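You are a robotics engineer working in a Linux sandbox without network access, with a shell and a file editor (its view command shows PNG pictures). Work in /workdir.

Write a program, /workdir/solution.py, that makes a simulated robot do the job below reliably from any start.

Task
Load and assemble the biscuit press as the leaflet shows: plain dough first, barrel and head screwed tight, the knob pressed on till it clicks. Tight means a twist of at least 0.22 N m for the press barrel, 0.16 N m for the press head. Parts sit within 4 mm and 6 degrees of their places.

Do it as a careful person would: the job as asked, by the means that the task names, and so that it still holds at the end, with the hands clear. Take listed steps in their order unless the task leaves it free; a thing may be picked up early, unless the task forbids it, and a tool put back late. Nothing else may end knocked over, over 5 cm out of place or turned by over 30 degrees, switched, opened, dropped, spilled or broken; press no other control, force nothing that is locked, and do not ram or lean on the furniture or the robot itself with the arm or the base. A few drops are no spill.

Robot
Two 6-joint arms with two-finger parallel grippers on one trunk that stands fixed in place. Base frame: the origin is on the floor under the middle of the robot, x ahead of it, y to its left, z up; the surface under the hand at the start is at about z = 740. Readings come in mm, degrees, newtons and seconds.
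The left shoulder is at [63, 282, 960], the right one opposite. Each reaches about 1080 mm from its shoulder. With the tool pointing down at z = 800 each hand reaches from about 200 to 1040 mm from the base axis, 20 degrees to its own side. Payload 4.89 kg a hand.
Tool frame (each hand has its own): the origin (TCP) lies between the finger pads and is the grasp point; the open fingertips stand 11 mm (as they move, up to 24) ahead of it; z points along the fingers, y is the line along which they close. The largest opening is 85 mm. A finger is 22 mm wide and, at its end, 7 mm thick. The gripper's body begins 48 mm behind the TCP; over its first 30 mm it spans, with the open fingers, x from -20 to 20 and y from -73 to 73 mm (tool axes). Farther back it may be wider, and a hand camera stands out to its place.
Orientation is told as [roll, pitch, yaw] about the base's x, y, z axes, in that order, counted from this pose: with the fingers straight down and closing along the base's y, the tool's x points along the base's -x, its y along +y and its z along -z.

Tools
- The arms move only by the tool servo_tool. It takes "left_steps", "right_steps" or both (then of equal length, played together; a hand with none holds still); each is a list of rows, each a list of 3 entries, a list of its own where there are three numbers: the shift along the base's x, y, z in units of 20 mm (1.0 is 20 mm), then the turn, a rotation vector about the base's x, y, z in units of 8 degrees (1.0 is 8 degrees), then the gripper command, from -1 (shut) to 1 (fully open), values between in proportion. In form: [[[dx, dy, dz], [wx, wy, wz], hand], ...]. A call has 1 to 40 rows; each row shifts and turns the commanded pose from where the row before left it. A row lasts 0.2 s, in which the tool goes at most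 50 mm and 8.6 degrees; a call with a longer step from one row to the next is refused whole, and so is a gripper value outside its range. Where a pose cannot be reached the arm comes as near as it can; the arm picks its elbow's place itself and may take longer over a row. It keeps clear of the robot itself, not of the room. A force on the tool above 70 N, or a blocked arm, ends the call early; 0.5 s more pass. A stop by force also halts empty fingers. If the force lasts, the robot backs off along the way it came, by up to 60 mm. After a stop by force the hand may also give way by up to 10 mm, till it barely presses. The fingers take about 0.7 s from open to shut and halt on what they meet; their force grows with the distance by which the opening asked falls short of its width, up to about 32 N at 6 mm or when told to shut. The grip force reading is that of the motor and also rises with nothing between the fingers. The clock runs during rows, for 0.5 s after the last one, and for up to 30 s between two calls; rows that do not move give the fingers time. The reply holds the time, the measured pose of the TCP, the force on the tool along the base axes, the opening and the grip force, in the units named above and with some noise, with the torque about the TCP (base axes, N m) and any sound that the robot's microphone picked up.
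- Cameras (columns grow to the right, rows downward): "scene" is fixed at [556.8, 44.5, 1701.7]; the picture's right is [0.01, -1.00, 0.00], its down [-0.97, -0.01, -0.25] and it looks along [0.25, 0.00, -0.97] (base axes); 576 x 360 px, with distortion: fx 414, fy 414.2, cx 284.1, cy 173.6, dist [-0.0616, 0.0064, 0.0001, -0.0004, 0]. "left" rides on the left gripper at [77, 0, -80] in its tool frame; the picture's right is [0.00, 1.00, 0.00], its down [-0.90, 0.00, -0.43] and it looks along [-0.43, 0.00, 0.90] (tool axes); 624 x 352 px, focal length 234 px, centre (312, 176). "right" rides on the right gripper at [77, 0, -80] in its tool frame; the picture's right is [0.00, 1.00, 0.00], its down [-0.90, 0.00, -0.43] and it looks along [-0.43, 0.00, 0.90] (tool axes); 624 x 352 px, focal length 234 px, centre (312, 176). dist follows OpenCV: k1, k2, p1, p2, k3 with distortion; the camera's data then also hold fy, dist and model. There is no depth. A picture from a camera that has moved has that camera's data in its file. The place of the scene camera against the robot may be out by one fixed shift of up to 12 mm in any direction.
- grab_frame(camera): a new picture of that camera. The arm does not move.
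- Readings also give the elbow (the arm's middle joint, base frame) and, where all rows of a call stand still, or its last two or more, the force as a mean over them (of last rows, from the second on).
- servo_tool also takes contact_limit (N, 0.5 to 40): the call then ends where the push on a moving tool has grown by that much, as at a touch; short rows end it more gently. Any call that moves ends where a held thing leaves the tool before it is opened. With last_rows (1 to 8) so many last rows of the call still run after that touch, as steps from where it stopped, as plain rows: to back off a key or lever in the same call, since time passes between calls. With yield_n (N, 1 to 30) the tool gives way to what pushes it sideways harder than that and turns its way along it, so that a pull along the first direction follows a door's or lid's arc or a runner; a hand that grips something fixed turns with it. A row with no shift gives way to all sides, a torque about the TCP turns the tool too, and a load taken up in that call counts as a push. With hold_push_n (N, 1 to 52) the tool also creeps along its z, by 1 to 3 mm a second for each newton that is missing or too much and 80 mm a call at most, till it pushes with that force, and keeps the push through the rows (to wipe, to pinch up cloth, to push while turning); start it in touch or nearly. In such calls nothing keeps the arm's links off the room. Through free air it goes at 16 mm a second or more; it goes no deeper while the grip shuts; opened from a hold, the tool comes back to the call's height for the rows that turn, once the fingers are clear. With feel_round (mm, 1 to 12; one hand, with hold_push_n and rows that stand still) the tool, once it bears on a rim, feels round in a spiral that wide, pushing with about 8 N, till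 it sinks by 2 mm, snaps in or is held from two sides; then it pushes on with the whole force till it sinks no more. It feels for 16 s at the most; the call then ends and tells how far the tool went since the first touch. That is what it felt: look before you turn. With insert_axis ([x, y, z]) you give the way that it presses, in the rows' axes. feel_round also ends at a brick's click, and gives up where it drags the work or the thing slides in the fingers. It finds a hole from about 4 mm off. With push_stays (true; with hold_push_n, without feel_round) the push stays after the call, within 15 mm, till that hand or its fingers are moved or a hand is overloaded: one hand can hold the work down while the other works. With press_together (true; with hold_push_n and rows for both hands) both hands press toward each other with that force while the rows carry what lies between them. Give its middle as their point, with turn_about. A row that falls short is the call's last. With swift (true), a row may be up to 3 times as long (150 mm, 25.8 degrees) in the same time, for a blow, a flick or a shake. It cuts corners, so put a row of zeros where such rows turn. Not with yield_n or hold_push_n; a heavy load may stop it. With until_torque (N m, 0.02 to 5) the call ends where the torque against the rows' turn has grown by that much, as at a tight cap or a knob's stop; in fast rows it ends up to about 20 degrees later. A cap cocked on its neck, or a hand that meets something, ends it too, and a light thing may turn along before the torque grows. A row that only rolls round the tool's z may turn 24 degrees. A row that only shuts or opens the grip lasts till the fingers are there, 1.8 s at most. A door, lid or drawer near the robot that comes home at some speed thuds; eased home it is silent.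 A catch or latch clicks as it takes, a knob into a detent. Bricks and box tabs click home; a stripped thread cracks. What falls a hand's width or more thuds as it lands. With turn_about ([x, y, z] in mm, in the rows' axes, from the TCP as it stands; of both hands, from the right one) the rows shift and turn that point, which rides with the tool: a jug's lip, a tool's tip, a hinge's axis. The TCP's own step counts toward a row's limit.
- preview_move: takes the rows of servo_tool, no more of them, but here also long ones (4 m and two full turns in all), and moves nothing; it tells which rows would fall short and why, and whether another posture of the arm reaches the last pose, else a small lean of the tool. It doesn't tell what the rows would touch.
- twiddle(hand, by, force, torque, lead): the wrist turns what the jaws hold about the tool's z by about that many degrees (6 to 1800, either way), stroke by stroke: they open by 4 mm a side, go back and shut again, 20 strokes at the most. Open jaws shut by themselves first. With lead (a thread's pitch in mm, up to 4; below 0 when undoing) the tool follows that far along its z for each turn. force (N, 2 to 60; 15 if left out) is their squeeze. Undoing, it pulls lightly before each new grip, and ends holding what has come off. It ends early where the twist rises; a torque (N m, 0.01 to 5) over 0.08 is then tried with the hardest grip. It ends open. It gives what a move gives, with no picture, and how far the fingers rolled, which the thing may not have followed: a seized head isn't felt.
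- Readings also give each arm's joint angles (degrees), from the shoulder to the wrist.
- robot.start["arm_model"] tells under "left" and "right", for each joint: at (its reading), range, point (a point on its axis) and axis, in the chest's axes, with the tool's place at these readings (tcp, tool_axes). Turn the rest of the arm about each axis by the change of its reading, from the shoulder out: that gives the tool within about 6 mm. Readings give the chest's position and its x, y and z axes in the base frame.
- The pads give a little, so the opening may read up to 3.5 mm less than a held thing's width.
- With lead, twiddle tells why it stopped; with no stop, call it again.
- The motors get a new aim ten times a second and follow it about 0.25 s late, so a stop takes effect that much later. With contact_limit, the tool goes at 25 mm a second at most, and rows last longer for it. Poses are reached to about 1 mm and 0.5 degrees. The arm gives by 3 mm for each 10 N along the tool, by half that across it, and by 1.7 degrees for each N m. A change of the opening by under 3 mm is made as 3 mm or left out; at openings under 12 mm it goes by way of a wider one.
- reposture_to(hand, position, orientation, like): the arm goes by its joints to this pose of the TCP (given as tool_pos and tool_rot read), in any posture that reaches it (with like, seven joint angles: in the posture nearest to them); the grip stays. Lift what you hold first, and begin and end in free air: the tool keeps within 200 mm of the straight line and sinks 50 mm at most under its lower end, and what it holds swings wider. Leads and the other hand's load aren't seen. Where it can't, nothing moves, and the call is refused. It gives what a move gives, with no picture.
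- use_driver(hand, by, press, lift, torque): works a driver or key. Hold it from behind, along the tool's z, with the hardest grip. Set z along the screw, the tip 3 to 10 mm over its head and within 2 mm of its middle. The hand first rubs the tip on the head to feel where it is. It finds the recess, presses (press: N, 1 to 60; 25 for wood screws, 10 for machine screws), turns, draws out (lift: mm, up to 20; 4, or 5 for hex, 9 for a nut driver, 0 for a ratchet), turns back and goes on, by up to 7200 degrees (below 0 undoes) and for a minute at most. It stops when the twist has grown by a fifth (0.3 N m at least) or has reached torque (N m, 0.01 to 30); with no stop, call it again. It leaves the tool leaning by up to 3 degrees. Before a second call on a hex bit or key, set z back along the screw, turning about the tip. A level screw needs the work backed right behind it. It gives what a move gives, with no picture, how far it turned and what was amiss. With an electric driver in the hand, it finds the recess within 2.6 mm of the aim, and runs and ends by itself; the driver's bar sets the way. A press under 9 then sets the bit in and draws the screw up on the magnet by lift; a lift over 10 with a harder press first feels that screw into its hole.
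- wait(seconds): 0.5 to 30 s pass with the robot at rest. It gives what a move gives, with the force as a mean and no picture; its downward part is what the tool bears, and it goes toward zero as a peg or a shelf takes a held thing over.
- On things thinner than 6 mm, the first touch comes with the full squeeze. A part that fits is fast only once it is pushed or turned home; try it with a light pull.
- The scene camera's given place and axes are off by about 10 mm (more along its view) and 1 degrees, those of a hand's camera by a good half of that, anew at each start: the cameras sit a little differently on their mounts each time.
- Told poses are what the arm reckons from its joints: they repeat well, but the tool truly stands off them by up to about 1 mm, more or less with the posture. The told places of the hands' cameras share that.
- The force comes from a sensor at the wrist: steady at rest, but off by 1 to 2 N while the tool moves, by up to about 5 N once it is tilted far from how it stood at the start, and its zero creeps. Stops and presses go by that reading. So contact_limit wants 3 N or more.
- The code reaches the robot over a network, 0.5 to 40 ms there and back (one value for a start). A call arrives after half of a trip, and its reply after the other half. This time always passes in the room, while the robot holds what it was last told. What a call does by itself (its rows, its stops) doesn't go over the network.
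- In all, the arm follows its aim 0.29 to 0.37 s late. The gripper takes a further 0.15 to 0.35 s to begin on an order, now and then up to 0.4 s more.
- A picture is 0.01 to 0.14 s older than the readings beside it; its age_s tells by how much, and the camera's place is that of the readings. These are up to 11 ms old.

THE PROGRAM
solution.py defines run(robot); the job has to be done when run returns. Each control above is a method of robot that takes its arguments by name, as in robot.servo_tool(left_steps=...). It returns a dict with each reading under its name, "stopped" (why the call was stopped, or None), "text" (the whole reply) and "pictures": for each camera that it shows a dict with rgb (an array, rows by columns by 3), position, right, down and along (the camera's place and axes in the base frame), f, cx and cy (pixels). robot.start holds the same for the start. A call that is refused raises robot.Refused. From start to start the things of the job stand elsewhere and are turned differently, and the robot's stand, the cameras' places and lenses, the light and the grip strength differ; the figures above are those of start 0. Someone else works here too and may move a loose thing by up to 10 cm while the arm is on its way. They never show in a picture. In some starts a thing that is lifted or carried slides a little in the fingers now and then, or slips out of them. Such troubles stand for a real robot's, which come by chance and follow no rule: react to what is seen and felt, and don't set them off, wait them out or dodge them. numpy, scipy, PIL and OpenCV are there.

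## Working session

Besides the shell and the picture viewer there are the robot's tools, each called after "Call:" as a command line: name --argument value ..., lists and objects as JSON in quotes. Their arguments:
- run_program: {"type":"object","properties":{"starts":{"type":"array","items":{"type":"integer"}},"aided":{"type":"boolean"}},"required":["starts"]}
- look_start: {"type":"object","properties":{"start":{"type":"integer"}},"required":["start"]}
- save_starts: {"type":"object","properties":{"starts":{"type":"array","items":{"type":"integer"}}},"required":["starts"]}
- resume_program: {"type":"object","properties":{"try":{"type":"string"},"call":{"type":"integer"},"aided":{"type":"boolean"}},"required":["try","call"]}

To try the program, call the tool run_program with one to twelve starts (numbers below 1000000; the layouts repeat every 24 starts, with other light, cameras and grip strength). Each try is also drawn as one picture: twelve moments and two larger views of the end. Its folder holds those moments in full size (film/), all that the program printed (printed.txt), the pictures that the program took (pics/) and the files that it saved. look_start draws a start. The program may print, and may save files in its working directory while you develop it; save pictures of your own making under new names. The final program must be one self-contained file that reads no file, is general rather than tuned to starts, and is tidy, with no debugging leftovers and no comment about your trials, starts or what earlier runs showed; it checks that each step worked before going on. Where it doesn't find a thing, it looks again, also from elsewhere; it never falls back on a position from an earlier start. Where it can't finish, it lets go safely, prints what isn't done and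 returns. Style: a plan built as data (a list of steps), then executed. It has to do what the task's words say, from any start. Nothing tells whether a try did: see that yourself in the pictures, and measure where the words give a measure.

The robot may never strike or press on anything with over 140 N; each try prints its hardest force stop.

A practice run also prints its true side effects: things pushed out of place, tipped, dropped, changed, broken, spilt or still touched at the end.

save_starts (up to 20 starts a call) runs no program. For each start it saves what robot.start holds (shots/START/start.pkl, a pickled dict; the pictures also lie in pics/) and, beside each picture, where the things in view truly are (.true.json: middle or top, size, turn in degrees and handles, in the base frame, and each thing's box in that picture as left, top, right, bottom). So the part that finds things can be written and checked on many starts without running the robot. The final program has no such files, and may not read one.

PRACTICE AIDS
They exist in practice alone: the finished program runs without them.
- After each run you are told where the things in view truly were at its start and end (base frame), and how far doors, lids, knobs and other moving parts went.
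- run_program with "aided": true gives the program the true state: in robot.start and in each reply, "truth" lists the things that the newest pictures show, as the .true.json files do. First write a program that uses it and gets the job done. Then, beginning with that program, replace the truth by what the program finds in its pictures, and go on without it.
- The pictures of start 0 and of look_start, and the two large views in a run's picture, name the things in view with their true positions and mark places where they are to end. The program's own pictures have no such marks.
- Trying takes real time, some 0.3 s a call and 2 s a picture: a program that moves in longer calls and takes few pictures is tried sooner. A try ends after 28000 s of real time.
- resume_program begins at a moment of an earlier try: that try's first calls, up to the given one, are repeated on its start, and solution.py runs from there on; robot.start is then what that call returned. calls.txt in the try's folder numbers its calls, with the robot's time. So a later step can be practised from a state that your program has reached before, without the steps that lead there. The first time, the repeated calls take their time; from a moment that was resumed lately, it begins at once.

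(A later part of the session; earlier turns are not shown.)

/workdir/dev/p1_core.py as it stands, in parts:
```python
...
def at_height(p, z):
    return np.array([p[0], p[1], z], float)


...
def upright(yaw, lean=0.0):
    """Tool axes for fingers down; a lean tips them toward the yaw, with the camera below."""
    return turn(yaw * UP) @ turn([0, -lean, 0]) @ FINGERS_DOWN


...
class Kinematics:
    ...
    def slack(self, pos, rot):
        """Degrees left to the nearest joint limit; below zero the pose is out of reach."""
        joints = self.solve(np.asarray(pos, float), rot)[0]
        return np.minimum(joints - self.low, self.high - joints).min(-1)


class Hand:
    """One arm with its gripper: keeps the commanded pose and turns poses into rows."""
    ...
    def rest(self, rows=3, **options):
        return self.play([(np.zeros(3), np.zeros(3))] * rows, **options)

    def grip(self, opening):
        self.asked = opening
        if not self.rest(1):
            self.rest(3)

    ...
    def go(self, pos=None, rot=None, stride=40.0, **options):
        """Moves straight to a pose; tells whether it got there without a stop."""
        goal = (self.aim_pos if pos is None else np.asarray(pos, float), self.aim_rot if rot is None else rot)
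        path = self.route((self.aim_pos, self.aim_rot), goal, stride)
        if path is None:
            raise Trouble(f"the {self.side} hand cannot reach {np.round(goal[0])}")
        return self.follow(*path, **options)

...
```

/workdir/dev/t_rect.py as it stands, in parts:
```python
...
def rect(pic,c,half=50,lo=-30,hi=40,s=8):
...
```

View /workdir/v.png

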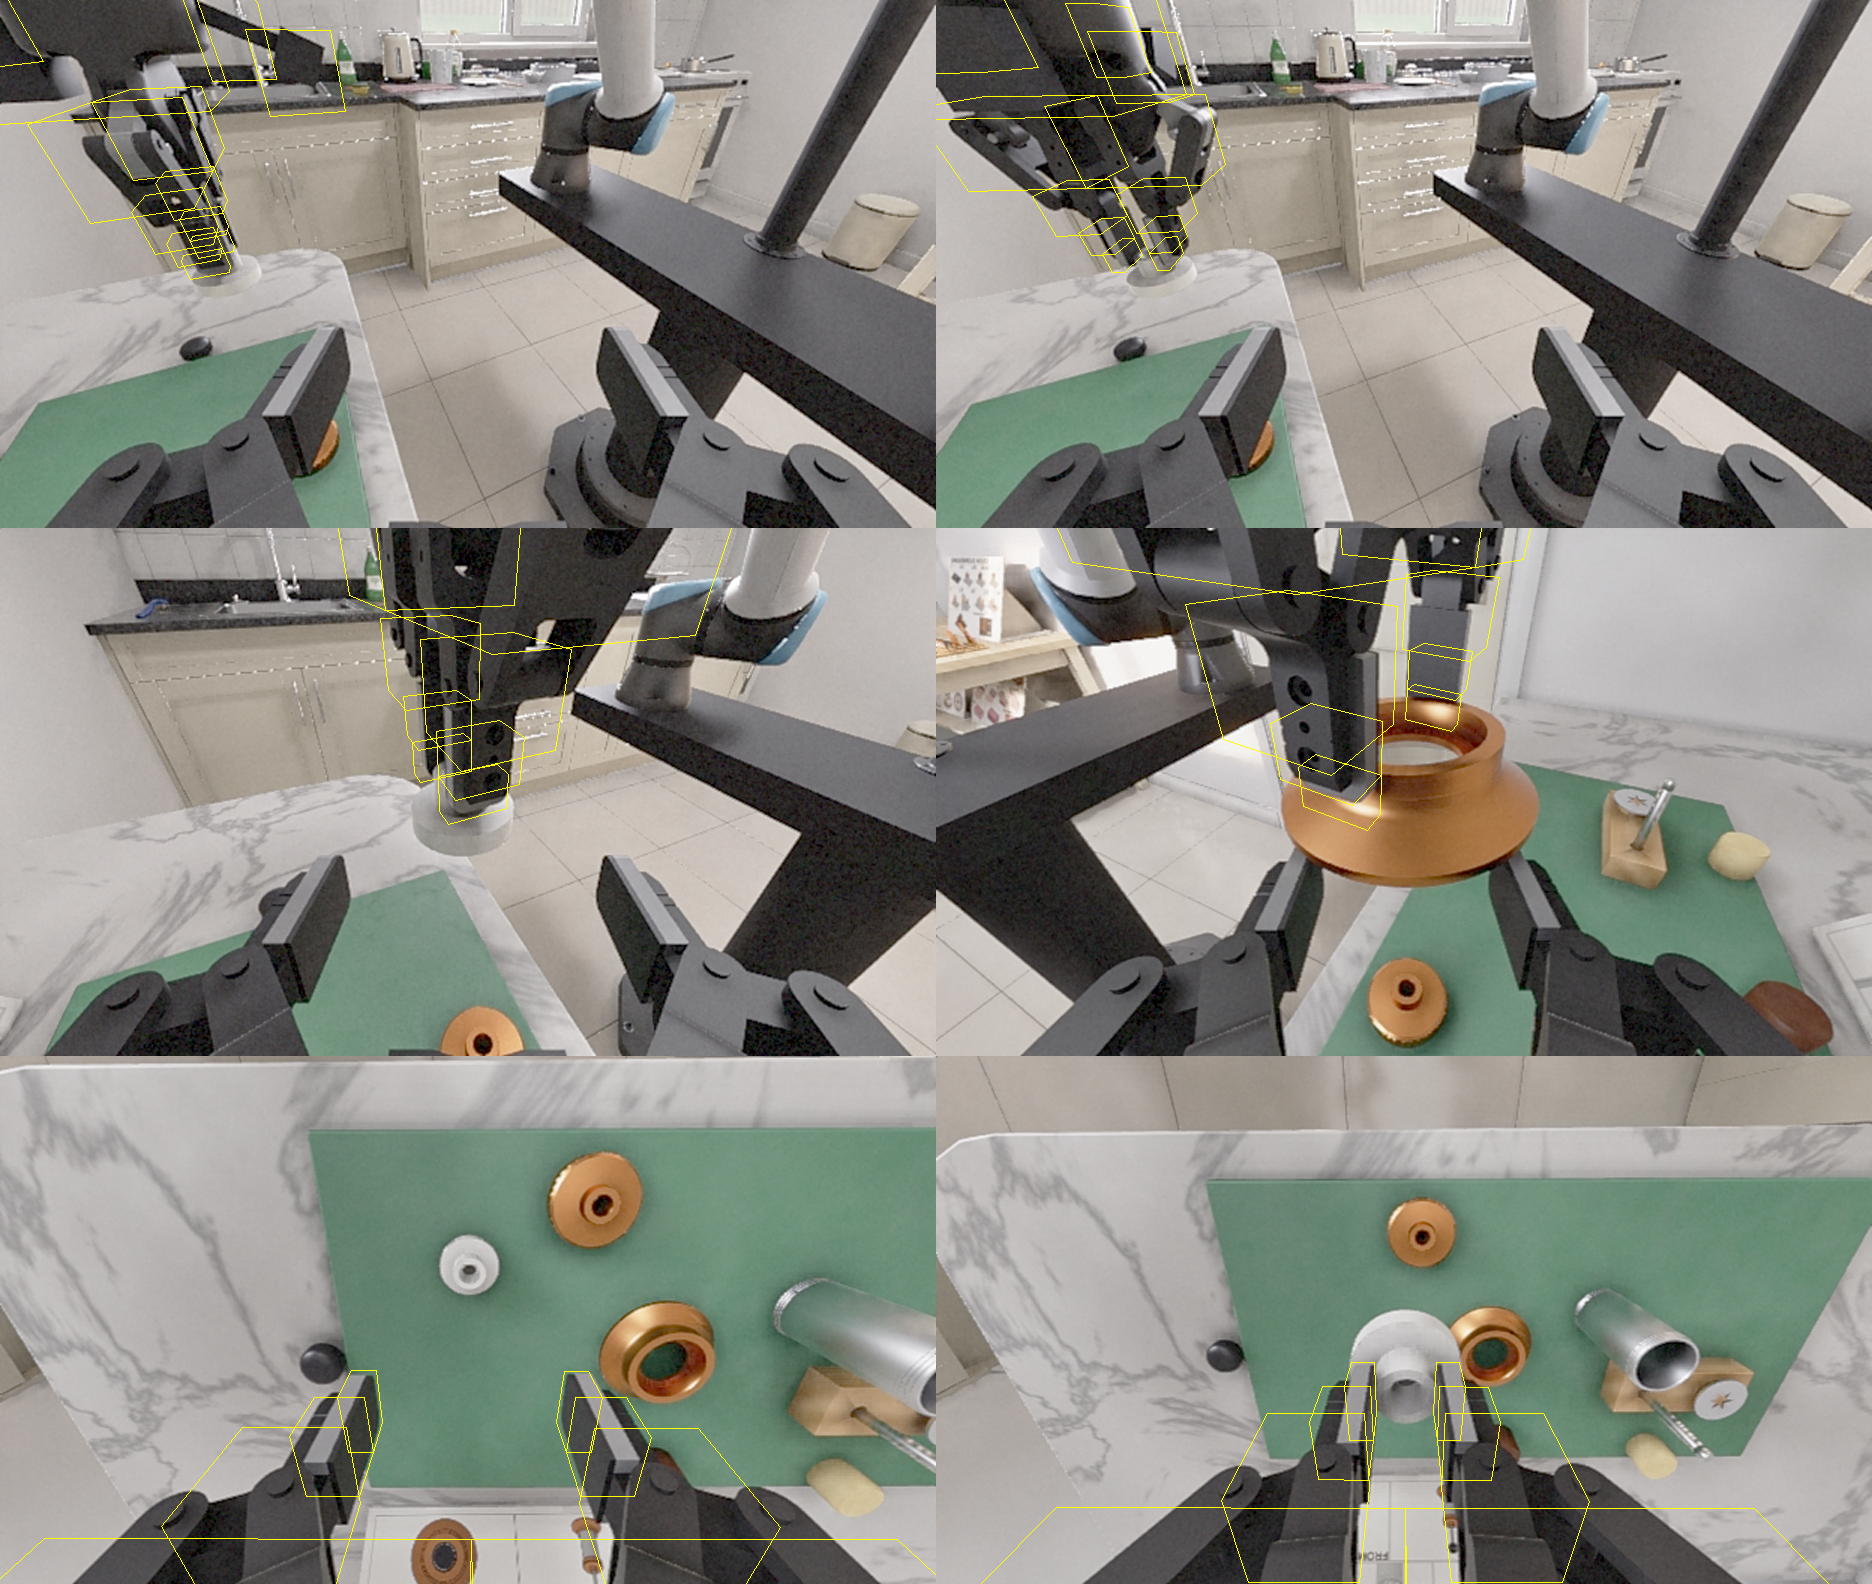

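```bash
cd /workdir; ls runs/017_start2 runs/016_start2; python3 - <<'E'
import pickle,cv2,numpy as np,glob
ims=[]
for n in ['k2','s2','s3']:
    im=pickle.load(open(f'runs/018_start2/{n}.pkl','rb'))[0]['rgb'][:,:,::-1]; ims.append(im)
for n in ['411','417','423','430','431','432']:
    ims.append(cv2.imread(glob.glob(f'runs/018_start2/pics/{n}*.png')[0]))
ims=[cv2.resize((255*(cv2.resize(i,(624,352))/255.)**0.5).astype(np.uint8)[0:260,180:440],None,fx=2.4,fy=2.4,interpolation=cv2.INTER_CUBIC) for i in ims]
cv2.imwrite('v.png',np.vstack([np.hstack(ims[i:i+3]) for i in(0,3,6)]))
E
```

```text
runs/016_start2:
calls.txt
film
film.png
h2.pkl
k0.pkl
k1.pkl
k2.pkl
pics
printed.txt
r0.pkl
r1.pkl
r2.pkl
r3.pkl
solution.py

runs/017_start2:
calls.txt
film
film.png
k2.pkl
pics
printed.txt
s0.pkl
s1.pkl
s2.pkl
s3.pkl
solution.py
```

View /workdir/v.png

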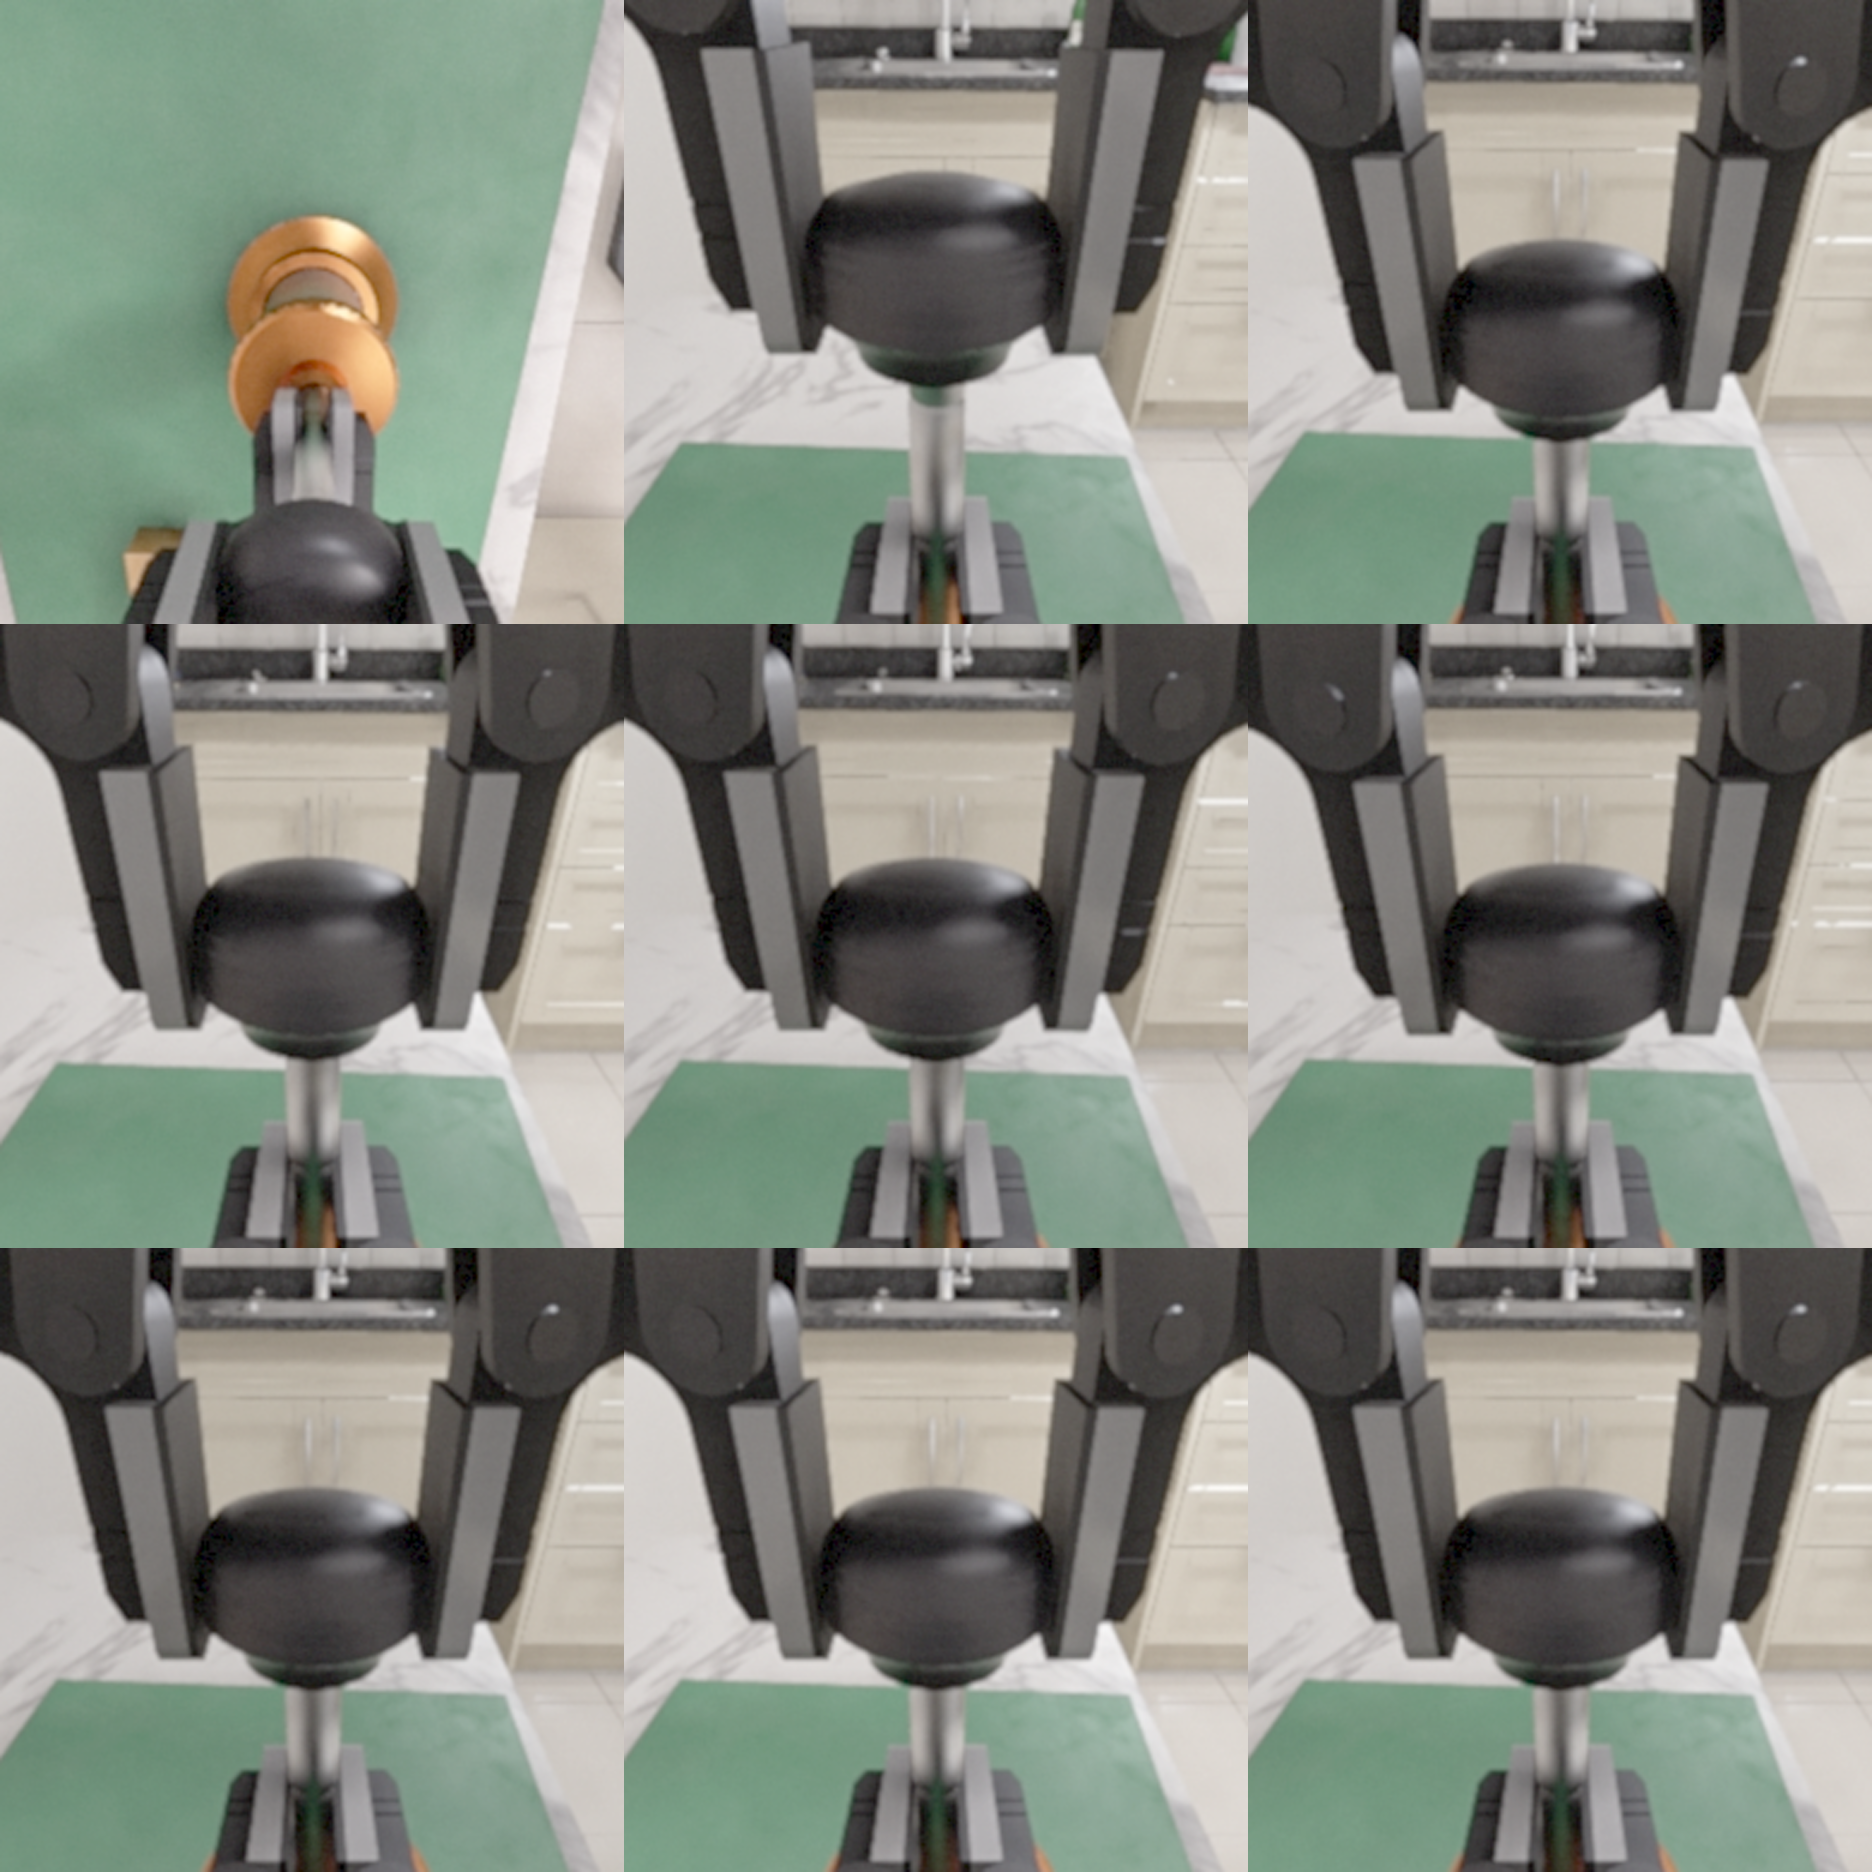

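```bash
cd /workdir; head -c 2500 runs/018_start2/printed.txt; python3 - <<'E'
import pickle
exec(open('/workdir/dev/t_rect.py').read().split("if __name__")[0])
ims=[]
for n,z in(('s2',960),('s3',950)):
    pic,rep=pickle.load(open(f'runs/018_start2/{n}.pkl','rb')); print(pic['position'],[ (o['name'],o['centre'],o['foot_top_z']) for o in rep.get('truth',[]) if 'knob' in o['name']])
    ims.append(rect(pic,np.array([779,-33,z*1.]),half=30,lo=-15,hi=40,s=14))
cv2.imwrite('v.png',np.hstack(ims))
E
```

```text
r knob 532.8 p [810.8, -246.5, 778.2] r [0.1, 0.0, 0.0] F [0.0, 0.5, 0.3] T [-0.07, -0.01, -0.02] w 35.7 gf 45.1
r c 536.8 p [762.9, -150.1, 1019.6] r [0.0, -0.1, 89.9] F [-0.3, -0.1, -0.2] T [0.01, -0.05, -0.03] w 35.7 gf 44.7
r c 538.6 p [762.6, -6.4, 1019.4] r [0.0, -0.1, 89.8] F [-0.2, -0.4, 0.1] T [0.06, -0.02, 0.0] w 35.7 gf 44.3
  fine [[0.2, 0.4, 0.6], [0.2, 0.4, 0.7]] [0.0, -0.1, 89.8]
   TRUE {'name': 'press rod', 'centre': [763.0, -6.0, 911.0], 'yaw': -68.0, 'tilt': 0, 'foot_top_z': [856.0, 966.0]}
   TRUE {'name': 'press knob', 'centre': [763.0, -6.0, 977.0], 'yaw': 106.0, 'tilt': 0, 'foot_top_z': [964.0, 989.0]}
r  543.4 p [762.8, -5.8, 980.2] r [0.0, 0.0, 90.3] F [0.0, 0.0, 0.3] T [-0.01, -0.02, 0.0] w 35.7 gf 44.8
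   TXT stopped in row 9 (right hand): the force on the tool changed by as much as was asked; the commanded pose now lies on the row's line, as far along as the tool got
r still 544.6 p [762.8, -5.8, 980.1] r [0.0, 0.0, 90.3] F [0.2, -0.1, -0.1] T [0.02, 0.0, 0.0] w 35.7 gf 45.4
   TRUE {'name': 'press rod', 'centre': [763.0, -6.0, 910.0], 'yaw': -68.0, 'tilt': 0, 'foot_top_z': [855.0, 965.0]}
   TRUE {'name': 'press knob', 'centre': [763.0, -6.0, 967.0], 'yaw': 107.0, 'tilt': 0, 'foot_top_z': [954.0, 979.0]}
push [762.8, -5.8, 979.7] [0.2, -0.4, 0.8] 913.1 []
push [763.0, -5.9, 979.5] [0.2, -0.2, 2.2] 912.7 []
push [763.1, -6.0, 979.1] [-0.1, -0.3, 4.4] 912.3 []
push [763.2, -6.0, 978.7] [-0.4, -0.3, 6.0] 912.1 []
push [763.3, -6.0, 978.8] [-0.3, -0.3, 6.6] 912.1 []
   TRUE {'name': 'press rod', 'centre': [763.0, -6.0, 908.0], 'yaw': -68.0, 'tilt': 0, 'foot_top_z': [853.0, 963.0]}
   TRUE {'name': 'press knob', 'centre': [763.0, -6.0, 965.0], 'yaw': 107.0, 'tilt': 0, 'foot_top_z': [953.0, 978.0]}
push [763.4, -6.0, 978.4] [-0.8, -0.8, 7.8] 911.8 []
push [763.1, -5.9, 978.0] [-1.3, -1.1, 9.4] 911.5 []
push [763.2, -5.9, 977.6] [-1.9, -1.1, 11.2] 911.2 []
push [763.2, -5.9, 977.6] [-1.8, -1.1, 11.9] 911.2 []
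push [763.3, -5.9, 977.5] [-1.9, -1.4, 13.5] 911.1 []
   TRUE {'name': 'press rod', 'centre': [763.0, -6.0, 907.0], 'yaw': -68.0, 'tilt': 0, 'foot_top_z': [852.0, 962.0]}
   TRUE {'name': 'press knob', 'centre': [764.0, -6.0, 964.0], 'yaw': 107.0, 'tilt': 0, 'foot_top_z': [951.0, 977.0]}
push [763.4, -6.0, 977.5] [-2.4, -1.1, 14.9] 911.0 []
push [763.1, -5.9, 977.0] [-1.8, -1.7, 15.9] 910.5 []
push [763.5, -5.9, 976.8] [-2.8, -1.5, 16.6] 910.4 []
push [763.1, -5.9, 975.7] [-2.8, -2.2, 18.3] 910.3 ['heard: snap']
push [763.2, -6.0[ 763.7   71.7 1002.6] [('press knob', [763.0, -6.0, 977.0], [964.0, 989.0])]
[764.   71.6 996.9] [('press knob', [763.0, -6.0, 960.0], [947.0, 972.0])]
```

View /workdir/v.png

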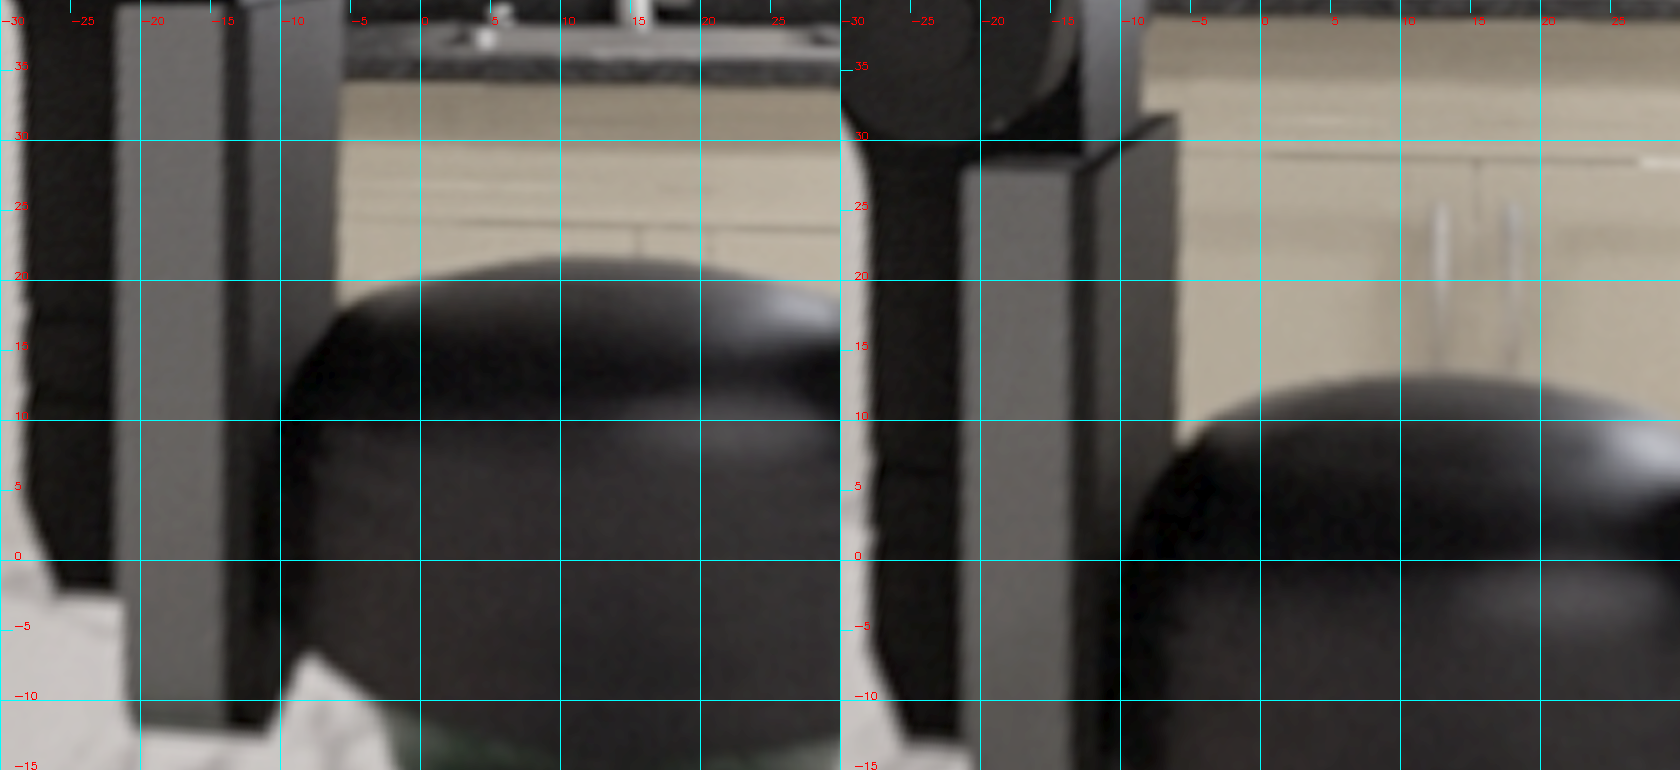

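```bash
cd /workdir
python3 - <<'E'
import json,pickle,numpy as np
for s in range(24):
    T={}
    for c in('scene','left','right'):
        for o in json.load(open(f'shots/{s}/pics/000_{c}.true.json'))['things']: T[o['name']]=o
    b=T.get('green prep board'); l=T.get('biscuit press leaflet'); d=T.get('door lever'); h=T.get('beech holder')
    print(s,b and b['centre'],l and {k:l[k] for k in('centre','size','yaw','tilt','foot_top_z')},d and d.get('centre',d), h and h['centre'], [k for k in T if not any(w in k for w in('press','dough','disc','holder','board','lever'))])
E
```

```text
0 [813.0, 81.0, 746.0] None None [858.0, 240.0, 772.0] []
1 None None None [898.0, 142.0, 772.0] []
2 [805.0, 49.0, 746.0] None None [853.0, 207.0, 772.0] []
3 None None [539.0, 622.0, 1021.0] [887.0, 152.0, 772.0] []
4 [797.0, 50.0, 746.0] None None [837.0, 210.0, 772.0] []
5 None None [489.0, 622.0, 1021.0] None []
6 [805.0, 45.0, 746.0] None [489.0, 672.0, 1021.0] [845.0, 205.0, 772.0] []
7 [811.0, 158.0, 746.0] None [489.0, 772.0, 1021.0] [849.0, 318.0, 772.0] []
8 [859.0, 76.0, 746.0] None None [907.0, 234.0, 772.0] []
9 [797.0, 38.0, 746.0] None None [835.0, 198.0, 772.0] []
10 [805.0, 34.0, 746.0] None None [846.0, 194.0, 772.0] []
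11 [805.0, 95.0, 746.0] None None [845.0, 255.0, 772.0] []
12 None None None None []
13 [835.0, 122.0, 746.0] None None [879.0, 281.0, 772.0] []
14 None None None None []
15 None None None None []
16 [791.0, 47.0, 746.0] None None [832.0, 207.0, 772.0] []
17 None None None [866.0, 146.0, 772.0] []
18 [818.0, 88.0, 746.0] None None [865.0, 245.0, 772.0] []
19 [855.0, -5.0, 746.0] None None [895.0, 155.0, 772.0] []
20 [850.0, 17.0, 746.0] None None [888.0, 177.0, 772.0] []
21 None None None [846.0, 156.0, 772.0] []
22 None None [489.0, 772.0, 1021.0] [855.0, 287.0, 772.0] []
23 [819.0, 138.0, 746.0] None None [854.0, 299.0, 772.0] []
```

```bash
cd /workdir; cat > dev/x_data.py <<'E'

import pickle,time
def run(robot):
    L,R=Hand(robot,'left'),Hand(robot,'right')
    T={}; log=[]
    def merge(t):
        if isinstance(t,dict): t=t.get('things',t)
        for o in t: T[o['name']]=o
    merge(robot.start['truth'])
    def snap(H,tag):
        rep=robot.grab_frame(camera=H.side); merge(rep['truth'])
        pic=dict(rep['pictures'][H.side]); pic['rgb']=cv2.imencode('.png',np.ascontiguousarray(pic['rgb']))[1]
        log.append(dict(tag=tag,side=H.side,pos=H.pos,rot=H.rot,opening=H.opening,pic=pic,truth=dict(T)))
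    def park(H): H.go([540,c[1]+(300 if H is L else -400),1060],upright(0))
    if 'green prep board' in T: c=np.array(T['green prep board']['centre'])
    else:
        f=np.array(T['press rod']['centre'] if 'press rod' in T else T['press barrel']['centre']); c=f+[-42,-120,0]
    for H,s in((L,1),(R,-1)):
        park(R if H is L else L)
        H.go([c[0]-110,c[1]+s*150,1080],upright(0,12)); snap(H,'survey')
        p=np.array([min(c[0]-40,780),c[1]*0.7+s*110,0])
        for yaw,z in((90*s,1020),(-90*s,1020),(-140*s,940)):
            H.go(at_height(p,z),upright(yaw)); snap(H,'survey')
        H.go(at_height(p,1000),upright(0))
    cur=R
    names=[n for n in T if any(k in n for k in('foot','disc','dough','piston','rod','barrel','head','knob'))]
    names.sort(key=lambda n:T[n]['centre'][1])
    rng=np.random.default_rng(int(c[0]*7+c[1]+1000))
    for n in names:
        o=T[n]; p=np.array(o['centre']); H=L if p[1]>0 else R
        if H is not cur: cur.go(at_height(cur.aim_pos*[0.9,1,1],1000),upright(0)); park(cur); cur=H
        views=[(rng.uniform(-100,100),0,max(895,o['foot_top_z'][1]+85))]
        if 'knob' in n or o['tilt']>5: views+=[(-65,25,895),(65,25,895)]
        for yaw,lean,z in views:
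            for yy,ll in[(yaw,lean),(yaw/2,lean+12),(yaw/2,lean+22),(0,25)]:
                rot=upright(yy,ll); pos=p-rot[:,2]*(z-p[2])/-rot[2,2]
                if H.kin.slack(pos,rot)>2: break
            try:
                H.asked=min(85,o['size'][0]+24); H.go(pos,rot); snap(H,n)
            except Trouble as e: print(n,e)
    pickle.dump(dict(log=log,start={k:v for k,v in robot.start.items() if k!='truth'}),open('data.pkl','wb'))
    cur.go(cur.aim_pos*[0.9,1,1]+[0,0,60]); cur.grip(0); cur.rest(3); print('empty',cur.squeeze)
E
cat dev/p1_core.py dev/x_data.py > solution.py
```

```text
(no output)
```

Call:
run_program --starts '[96,100,105,112]' --aided true

```text
start 96: the program ran to its end; ended at 89 s after 51 calls; force stops 0; side effects: none; picture: runs/021_start96/film.png
truly, at the start (base frame, mm): biscuit press foot middle [757.0, 8.0, 765.0], turned 174.0 degrees; star disc middle [859.0, 270.0, 793.0], turned -92.0 degrees; plain dough log middle [930.0, 83.0, 769.0], turned -39.0 degrees; cocoa dough log middle [675.0, -147.0, 769.0], turned -2.0 degrees; press piston middle [922.0, -167.0, 765.0], turned -106.0 degrees; press rod middle [857.0, 200.0, 813.0], turned -92.0 degrees; press barrel middle [761.0, 142.0, 776.0], turned 52.0 degrees; press head middle [892.0, -44.0, 765.0], turned -43.0 degrees; press knob middle [846.0, -151.0, 764.0], turned -56.0 degrees
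truly, at the end (base frame, mm): biscuit press foot middle [757.0, 8.0, 765.0], turned 174.0 degrees; star disc middle [859.0, 270.0, 793.0], turned -92.0 degrees; plain dough log middle [930.0, 83.0, 769.0], turned -39.0 degrees; cocoa dough log middle [675.0, -147.0, 769.0], turned -2.0 degrees; press piston middle [922.0, -167.0, 765.0], turned -106.0 degrees; press rod middle [857.0, 200.0, 813.0], turned -92.0 degrees; press barrel middle [761.0, 142.0, 776.0], turned 52.0 degrees; press knob middle [846.0, -151.0, 764.0], turned -56.0 degrees; beech holder middle [858.0, 240.0, 772.0], turned -92.0 degrees; green prep board middle [813.0, 81.0, 746.0], turned -92.0 degrees; biscuit press leaflet middle [1125.0, 133.0, 873.0], turned -85.0 degrees
empty 23.5

start 100: the program ran to its end; ended at 91 s after 51 calls; force stops 0; side effects: none; picture: runs/021_start100/film.png
truly, at the start (base frame, mm): biscuit press foot middle [858.0, 40.0, 765.0], turned 114.0 degrees; star disc middle [837.0, 240.0, 793.0], turned -90.0 degrees; plain dough log middle [700.0, 133.0, 769.0], turned -90.0 degrees; cocoa dough log middle [687.0, -245.0, 769.0], turned 135.0 degrees; press piston middle [918.0, -127.0, 765.0], turned 54.0 degrees; press rod middle [837.0, 170.0, 813.0], turned -90.0 degrees; press barrel middle [751.0, 58.0, 776.0], turned -27.0 degrees; press head middle [702.0, -74.0, 765.0], turned 85.0 degrees; press knob middle [763.0, -269.0, 758.0], turned 176.0 degrees; beech holder middle [837.0, 210.0, 772.0], turned -90.0 degrees; green prep board middle [797.0, 50.0, 746.0], turned -90.0 degrees
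truly, at the end (base frame, mm): biscuit press foot middle [858.0, 40.0, 765.0], turned 114.0 degrees; star disc middle [837.0, 240.0, 793.0], turned -90.0 degrees; plain dough log middle [700.0, 133.0, 769.0], turned -90.0 degrees; cocoa dough log middle [687.0, -245.0, 769.0], turned 135.0 degrees; press piston middle [918.0, -127.0, 765.0], turned 54.0 degrees; press rod middle [837.0, 170.0, 813.0], turned -90.0 degrees; press barrel middle [751.0, 58.0, 776.0], turned -27.0 degrees; press head middle [702.0, -74.0, 765.0], turned 85.0 degrees; press knob middle [763.0, -269.0, 758.0], turned 176.0 degrees; beech holder middle [837.0, 210.0, 772.0], turned -90.0 degrees; green prep board middle [797.0, 50.0, 746.0], turned -90.0 degrees; biscuit press leaflet middle [1131.0, 49.0, 873.0], turned -98.0 degrees
empty 25.1

start 105: the program ran to its end; ended at 82 s after 47 calls; force stops 0; side effects: none; picture: runs/021_start105/film.png
truly, at the start (base frame, mm): biscuit press foot middle [870.0, -45.0, 765.0], turned -69.0 degrees; star disc middle [834.0, 228.0, 793.0], turned -89.0 degrees; plain dough log middle [679.0, 136.0, 769.0], turned -9.0 degrees; cocoa dough log middle [695.0, 41.0, 769.0], turned -171.0 degrees; press piston middle [709.0, -95.0, 765.0], turned 4.0 degrees; press rod middle [835.0, 158.0, 813.0], turned -89.0 degrees; press barrel middle [756.0, 107.0, 802.0], turned -89.0 degrees; press head middle [935.0, 150.0, 765.0], turned -135.0 degrees; press knob middle [826.0, -318.0, 752.0], turned -152.0 degrees; beech holder middle [835.0, 198.0, 772.0], turned -89.0 degrees; green prep board middle [797.0, 38.0, 746.0], turned -89.0 degrees
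truly, at the end (base frame, mm): biscuit press foot middle [870.0, -45.0, 765.0], turned -69.0 degrees; star disc middle [834.0, 228.0, 793.0], turned -89.0 degrees; plain dough log middle [679.0, 136.0, 769.0], turned -9.0 degrees; cocoa dough log middle [695.0, 41.0, 769.0], turned -171.0 degrees; press piston middle [709.0, -95.0, 765.0], turned 4.0 degrees; press rod middle [835.0, 158.0, 813.0], turned -89.0 degrees; press barrel middle [756.0, 107.0, 802.0], turned -89.0 degrees; press head middle [935.0, 150.0, 765.0], turned -135.0 degrees; press knob middle [826.0, -318.0, 752.0], turned -152.0 degrees; beech holder middle [835.0, 198.0, 772.0], turned -89.0 degrees; green prep board middle [797.0, 38.0, 746.0], turned -89.0 degrees
empty 20.7

start 112: the program ran to its end; ended at 94 s after 55 calls; force stops 0; side effects: none; picture: runs/021_start112/film.png
truly, at the start (base frame, mm): biscuit press foot middle [833.0, 12.0, 765.0], turned 94.0 degrees; star disc middle [832.0, 237.0, 793.0], turned -90.0 degrees; plain dough log middle [681.0, -31.0, 769.0], turned 32.0 degrees; cocoa dough log middle [885.0, -298.0, 759.0], turned -160.0 degrees; press piston middle [758.0, -265.0, 760.0], turned -120.0 degrees; press rod middle [832.0, 167.0, 813.0], turned -90.0 degrees; press barrel middle [752.0, 117.0, 802.0], turned -90.0 degrees; press head middle [915.0, 111.0, 765.0], turned 12.0 degrees; press knob middle [858.0, -199.0, 764.0], turned -145.0 degrees; beech holder middle [832.0, 207.0, 772.0], turned -90.0 degrees; green prep board middle [791.0, 47.0, 746.0], turned -90.0 degrees
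truly, at the end (base frame, mm): biscuit press foot middle [833.0, 12.0, 765.0], turned 94.0 degrees; star disc middle [832.0, 237.0, 793.0], turned -90.0 degrees; plain dough log middle [681.0, -31.0, 769.0], turned 32.0 degrees; cocoa dough log middle [885.0, -298.0, 759.0], turned -160.0 degrees; press piston middle [758.0, -265.0, 760.0], turned -120.0 degrees; press rod middle [832.0, 167.0, 813.0], turned -90.0 degrees; press barrel middle [752.0, 117.0, 802.0], turned -90.0 degrees; press head middle [915.0, 111.0, 765.0], turned 12.0 degrees; press knob middle [858.0, -199.0, 764.0], turned -145.0 degrees; beech holder middle [832.0, 207.0, 772.0], turned -90.0 degrees; green prep board middle [791.0, 47.0, 746.0], turned -90.0 degrees; biscuit press leaflet middle [1093.0, -5.0, 873.0], turned -95.0 degrees
truly, parts that move: door lever turns from 0 (shut) to 40 (open) degrees: -0 at the start, -0 to -0 on the way, -0 at the end
empty 27.6
```

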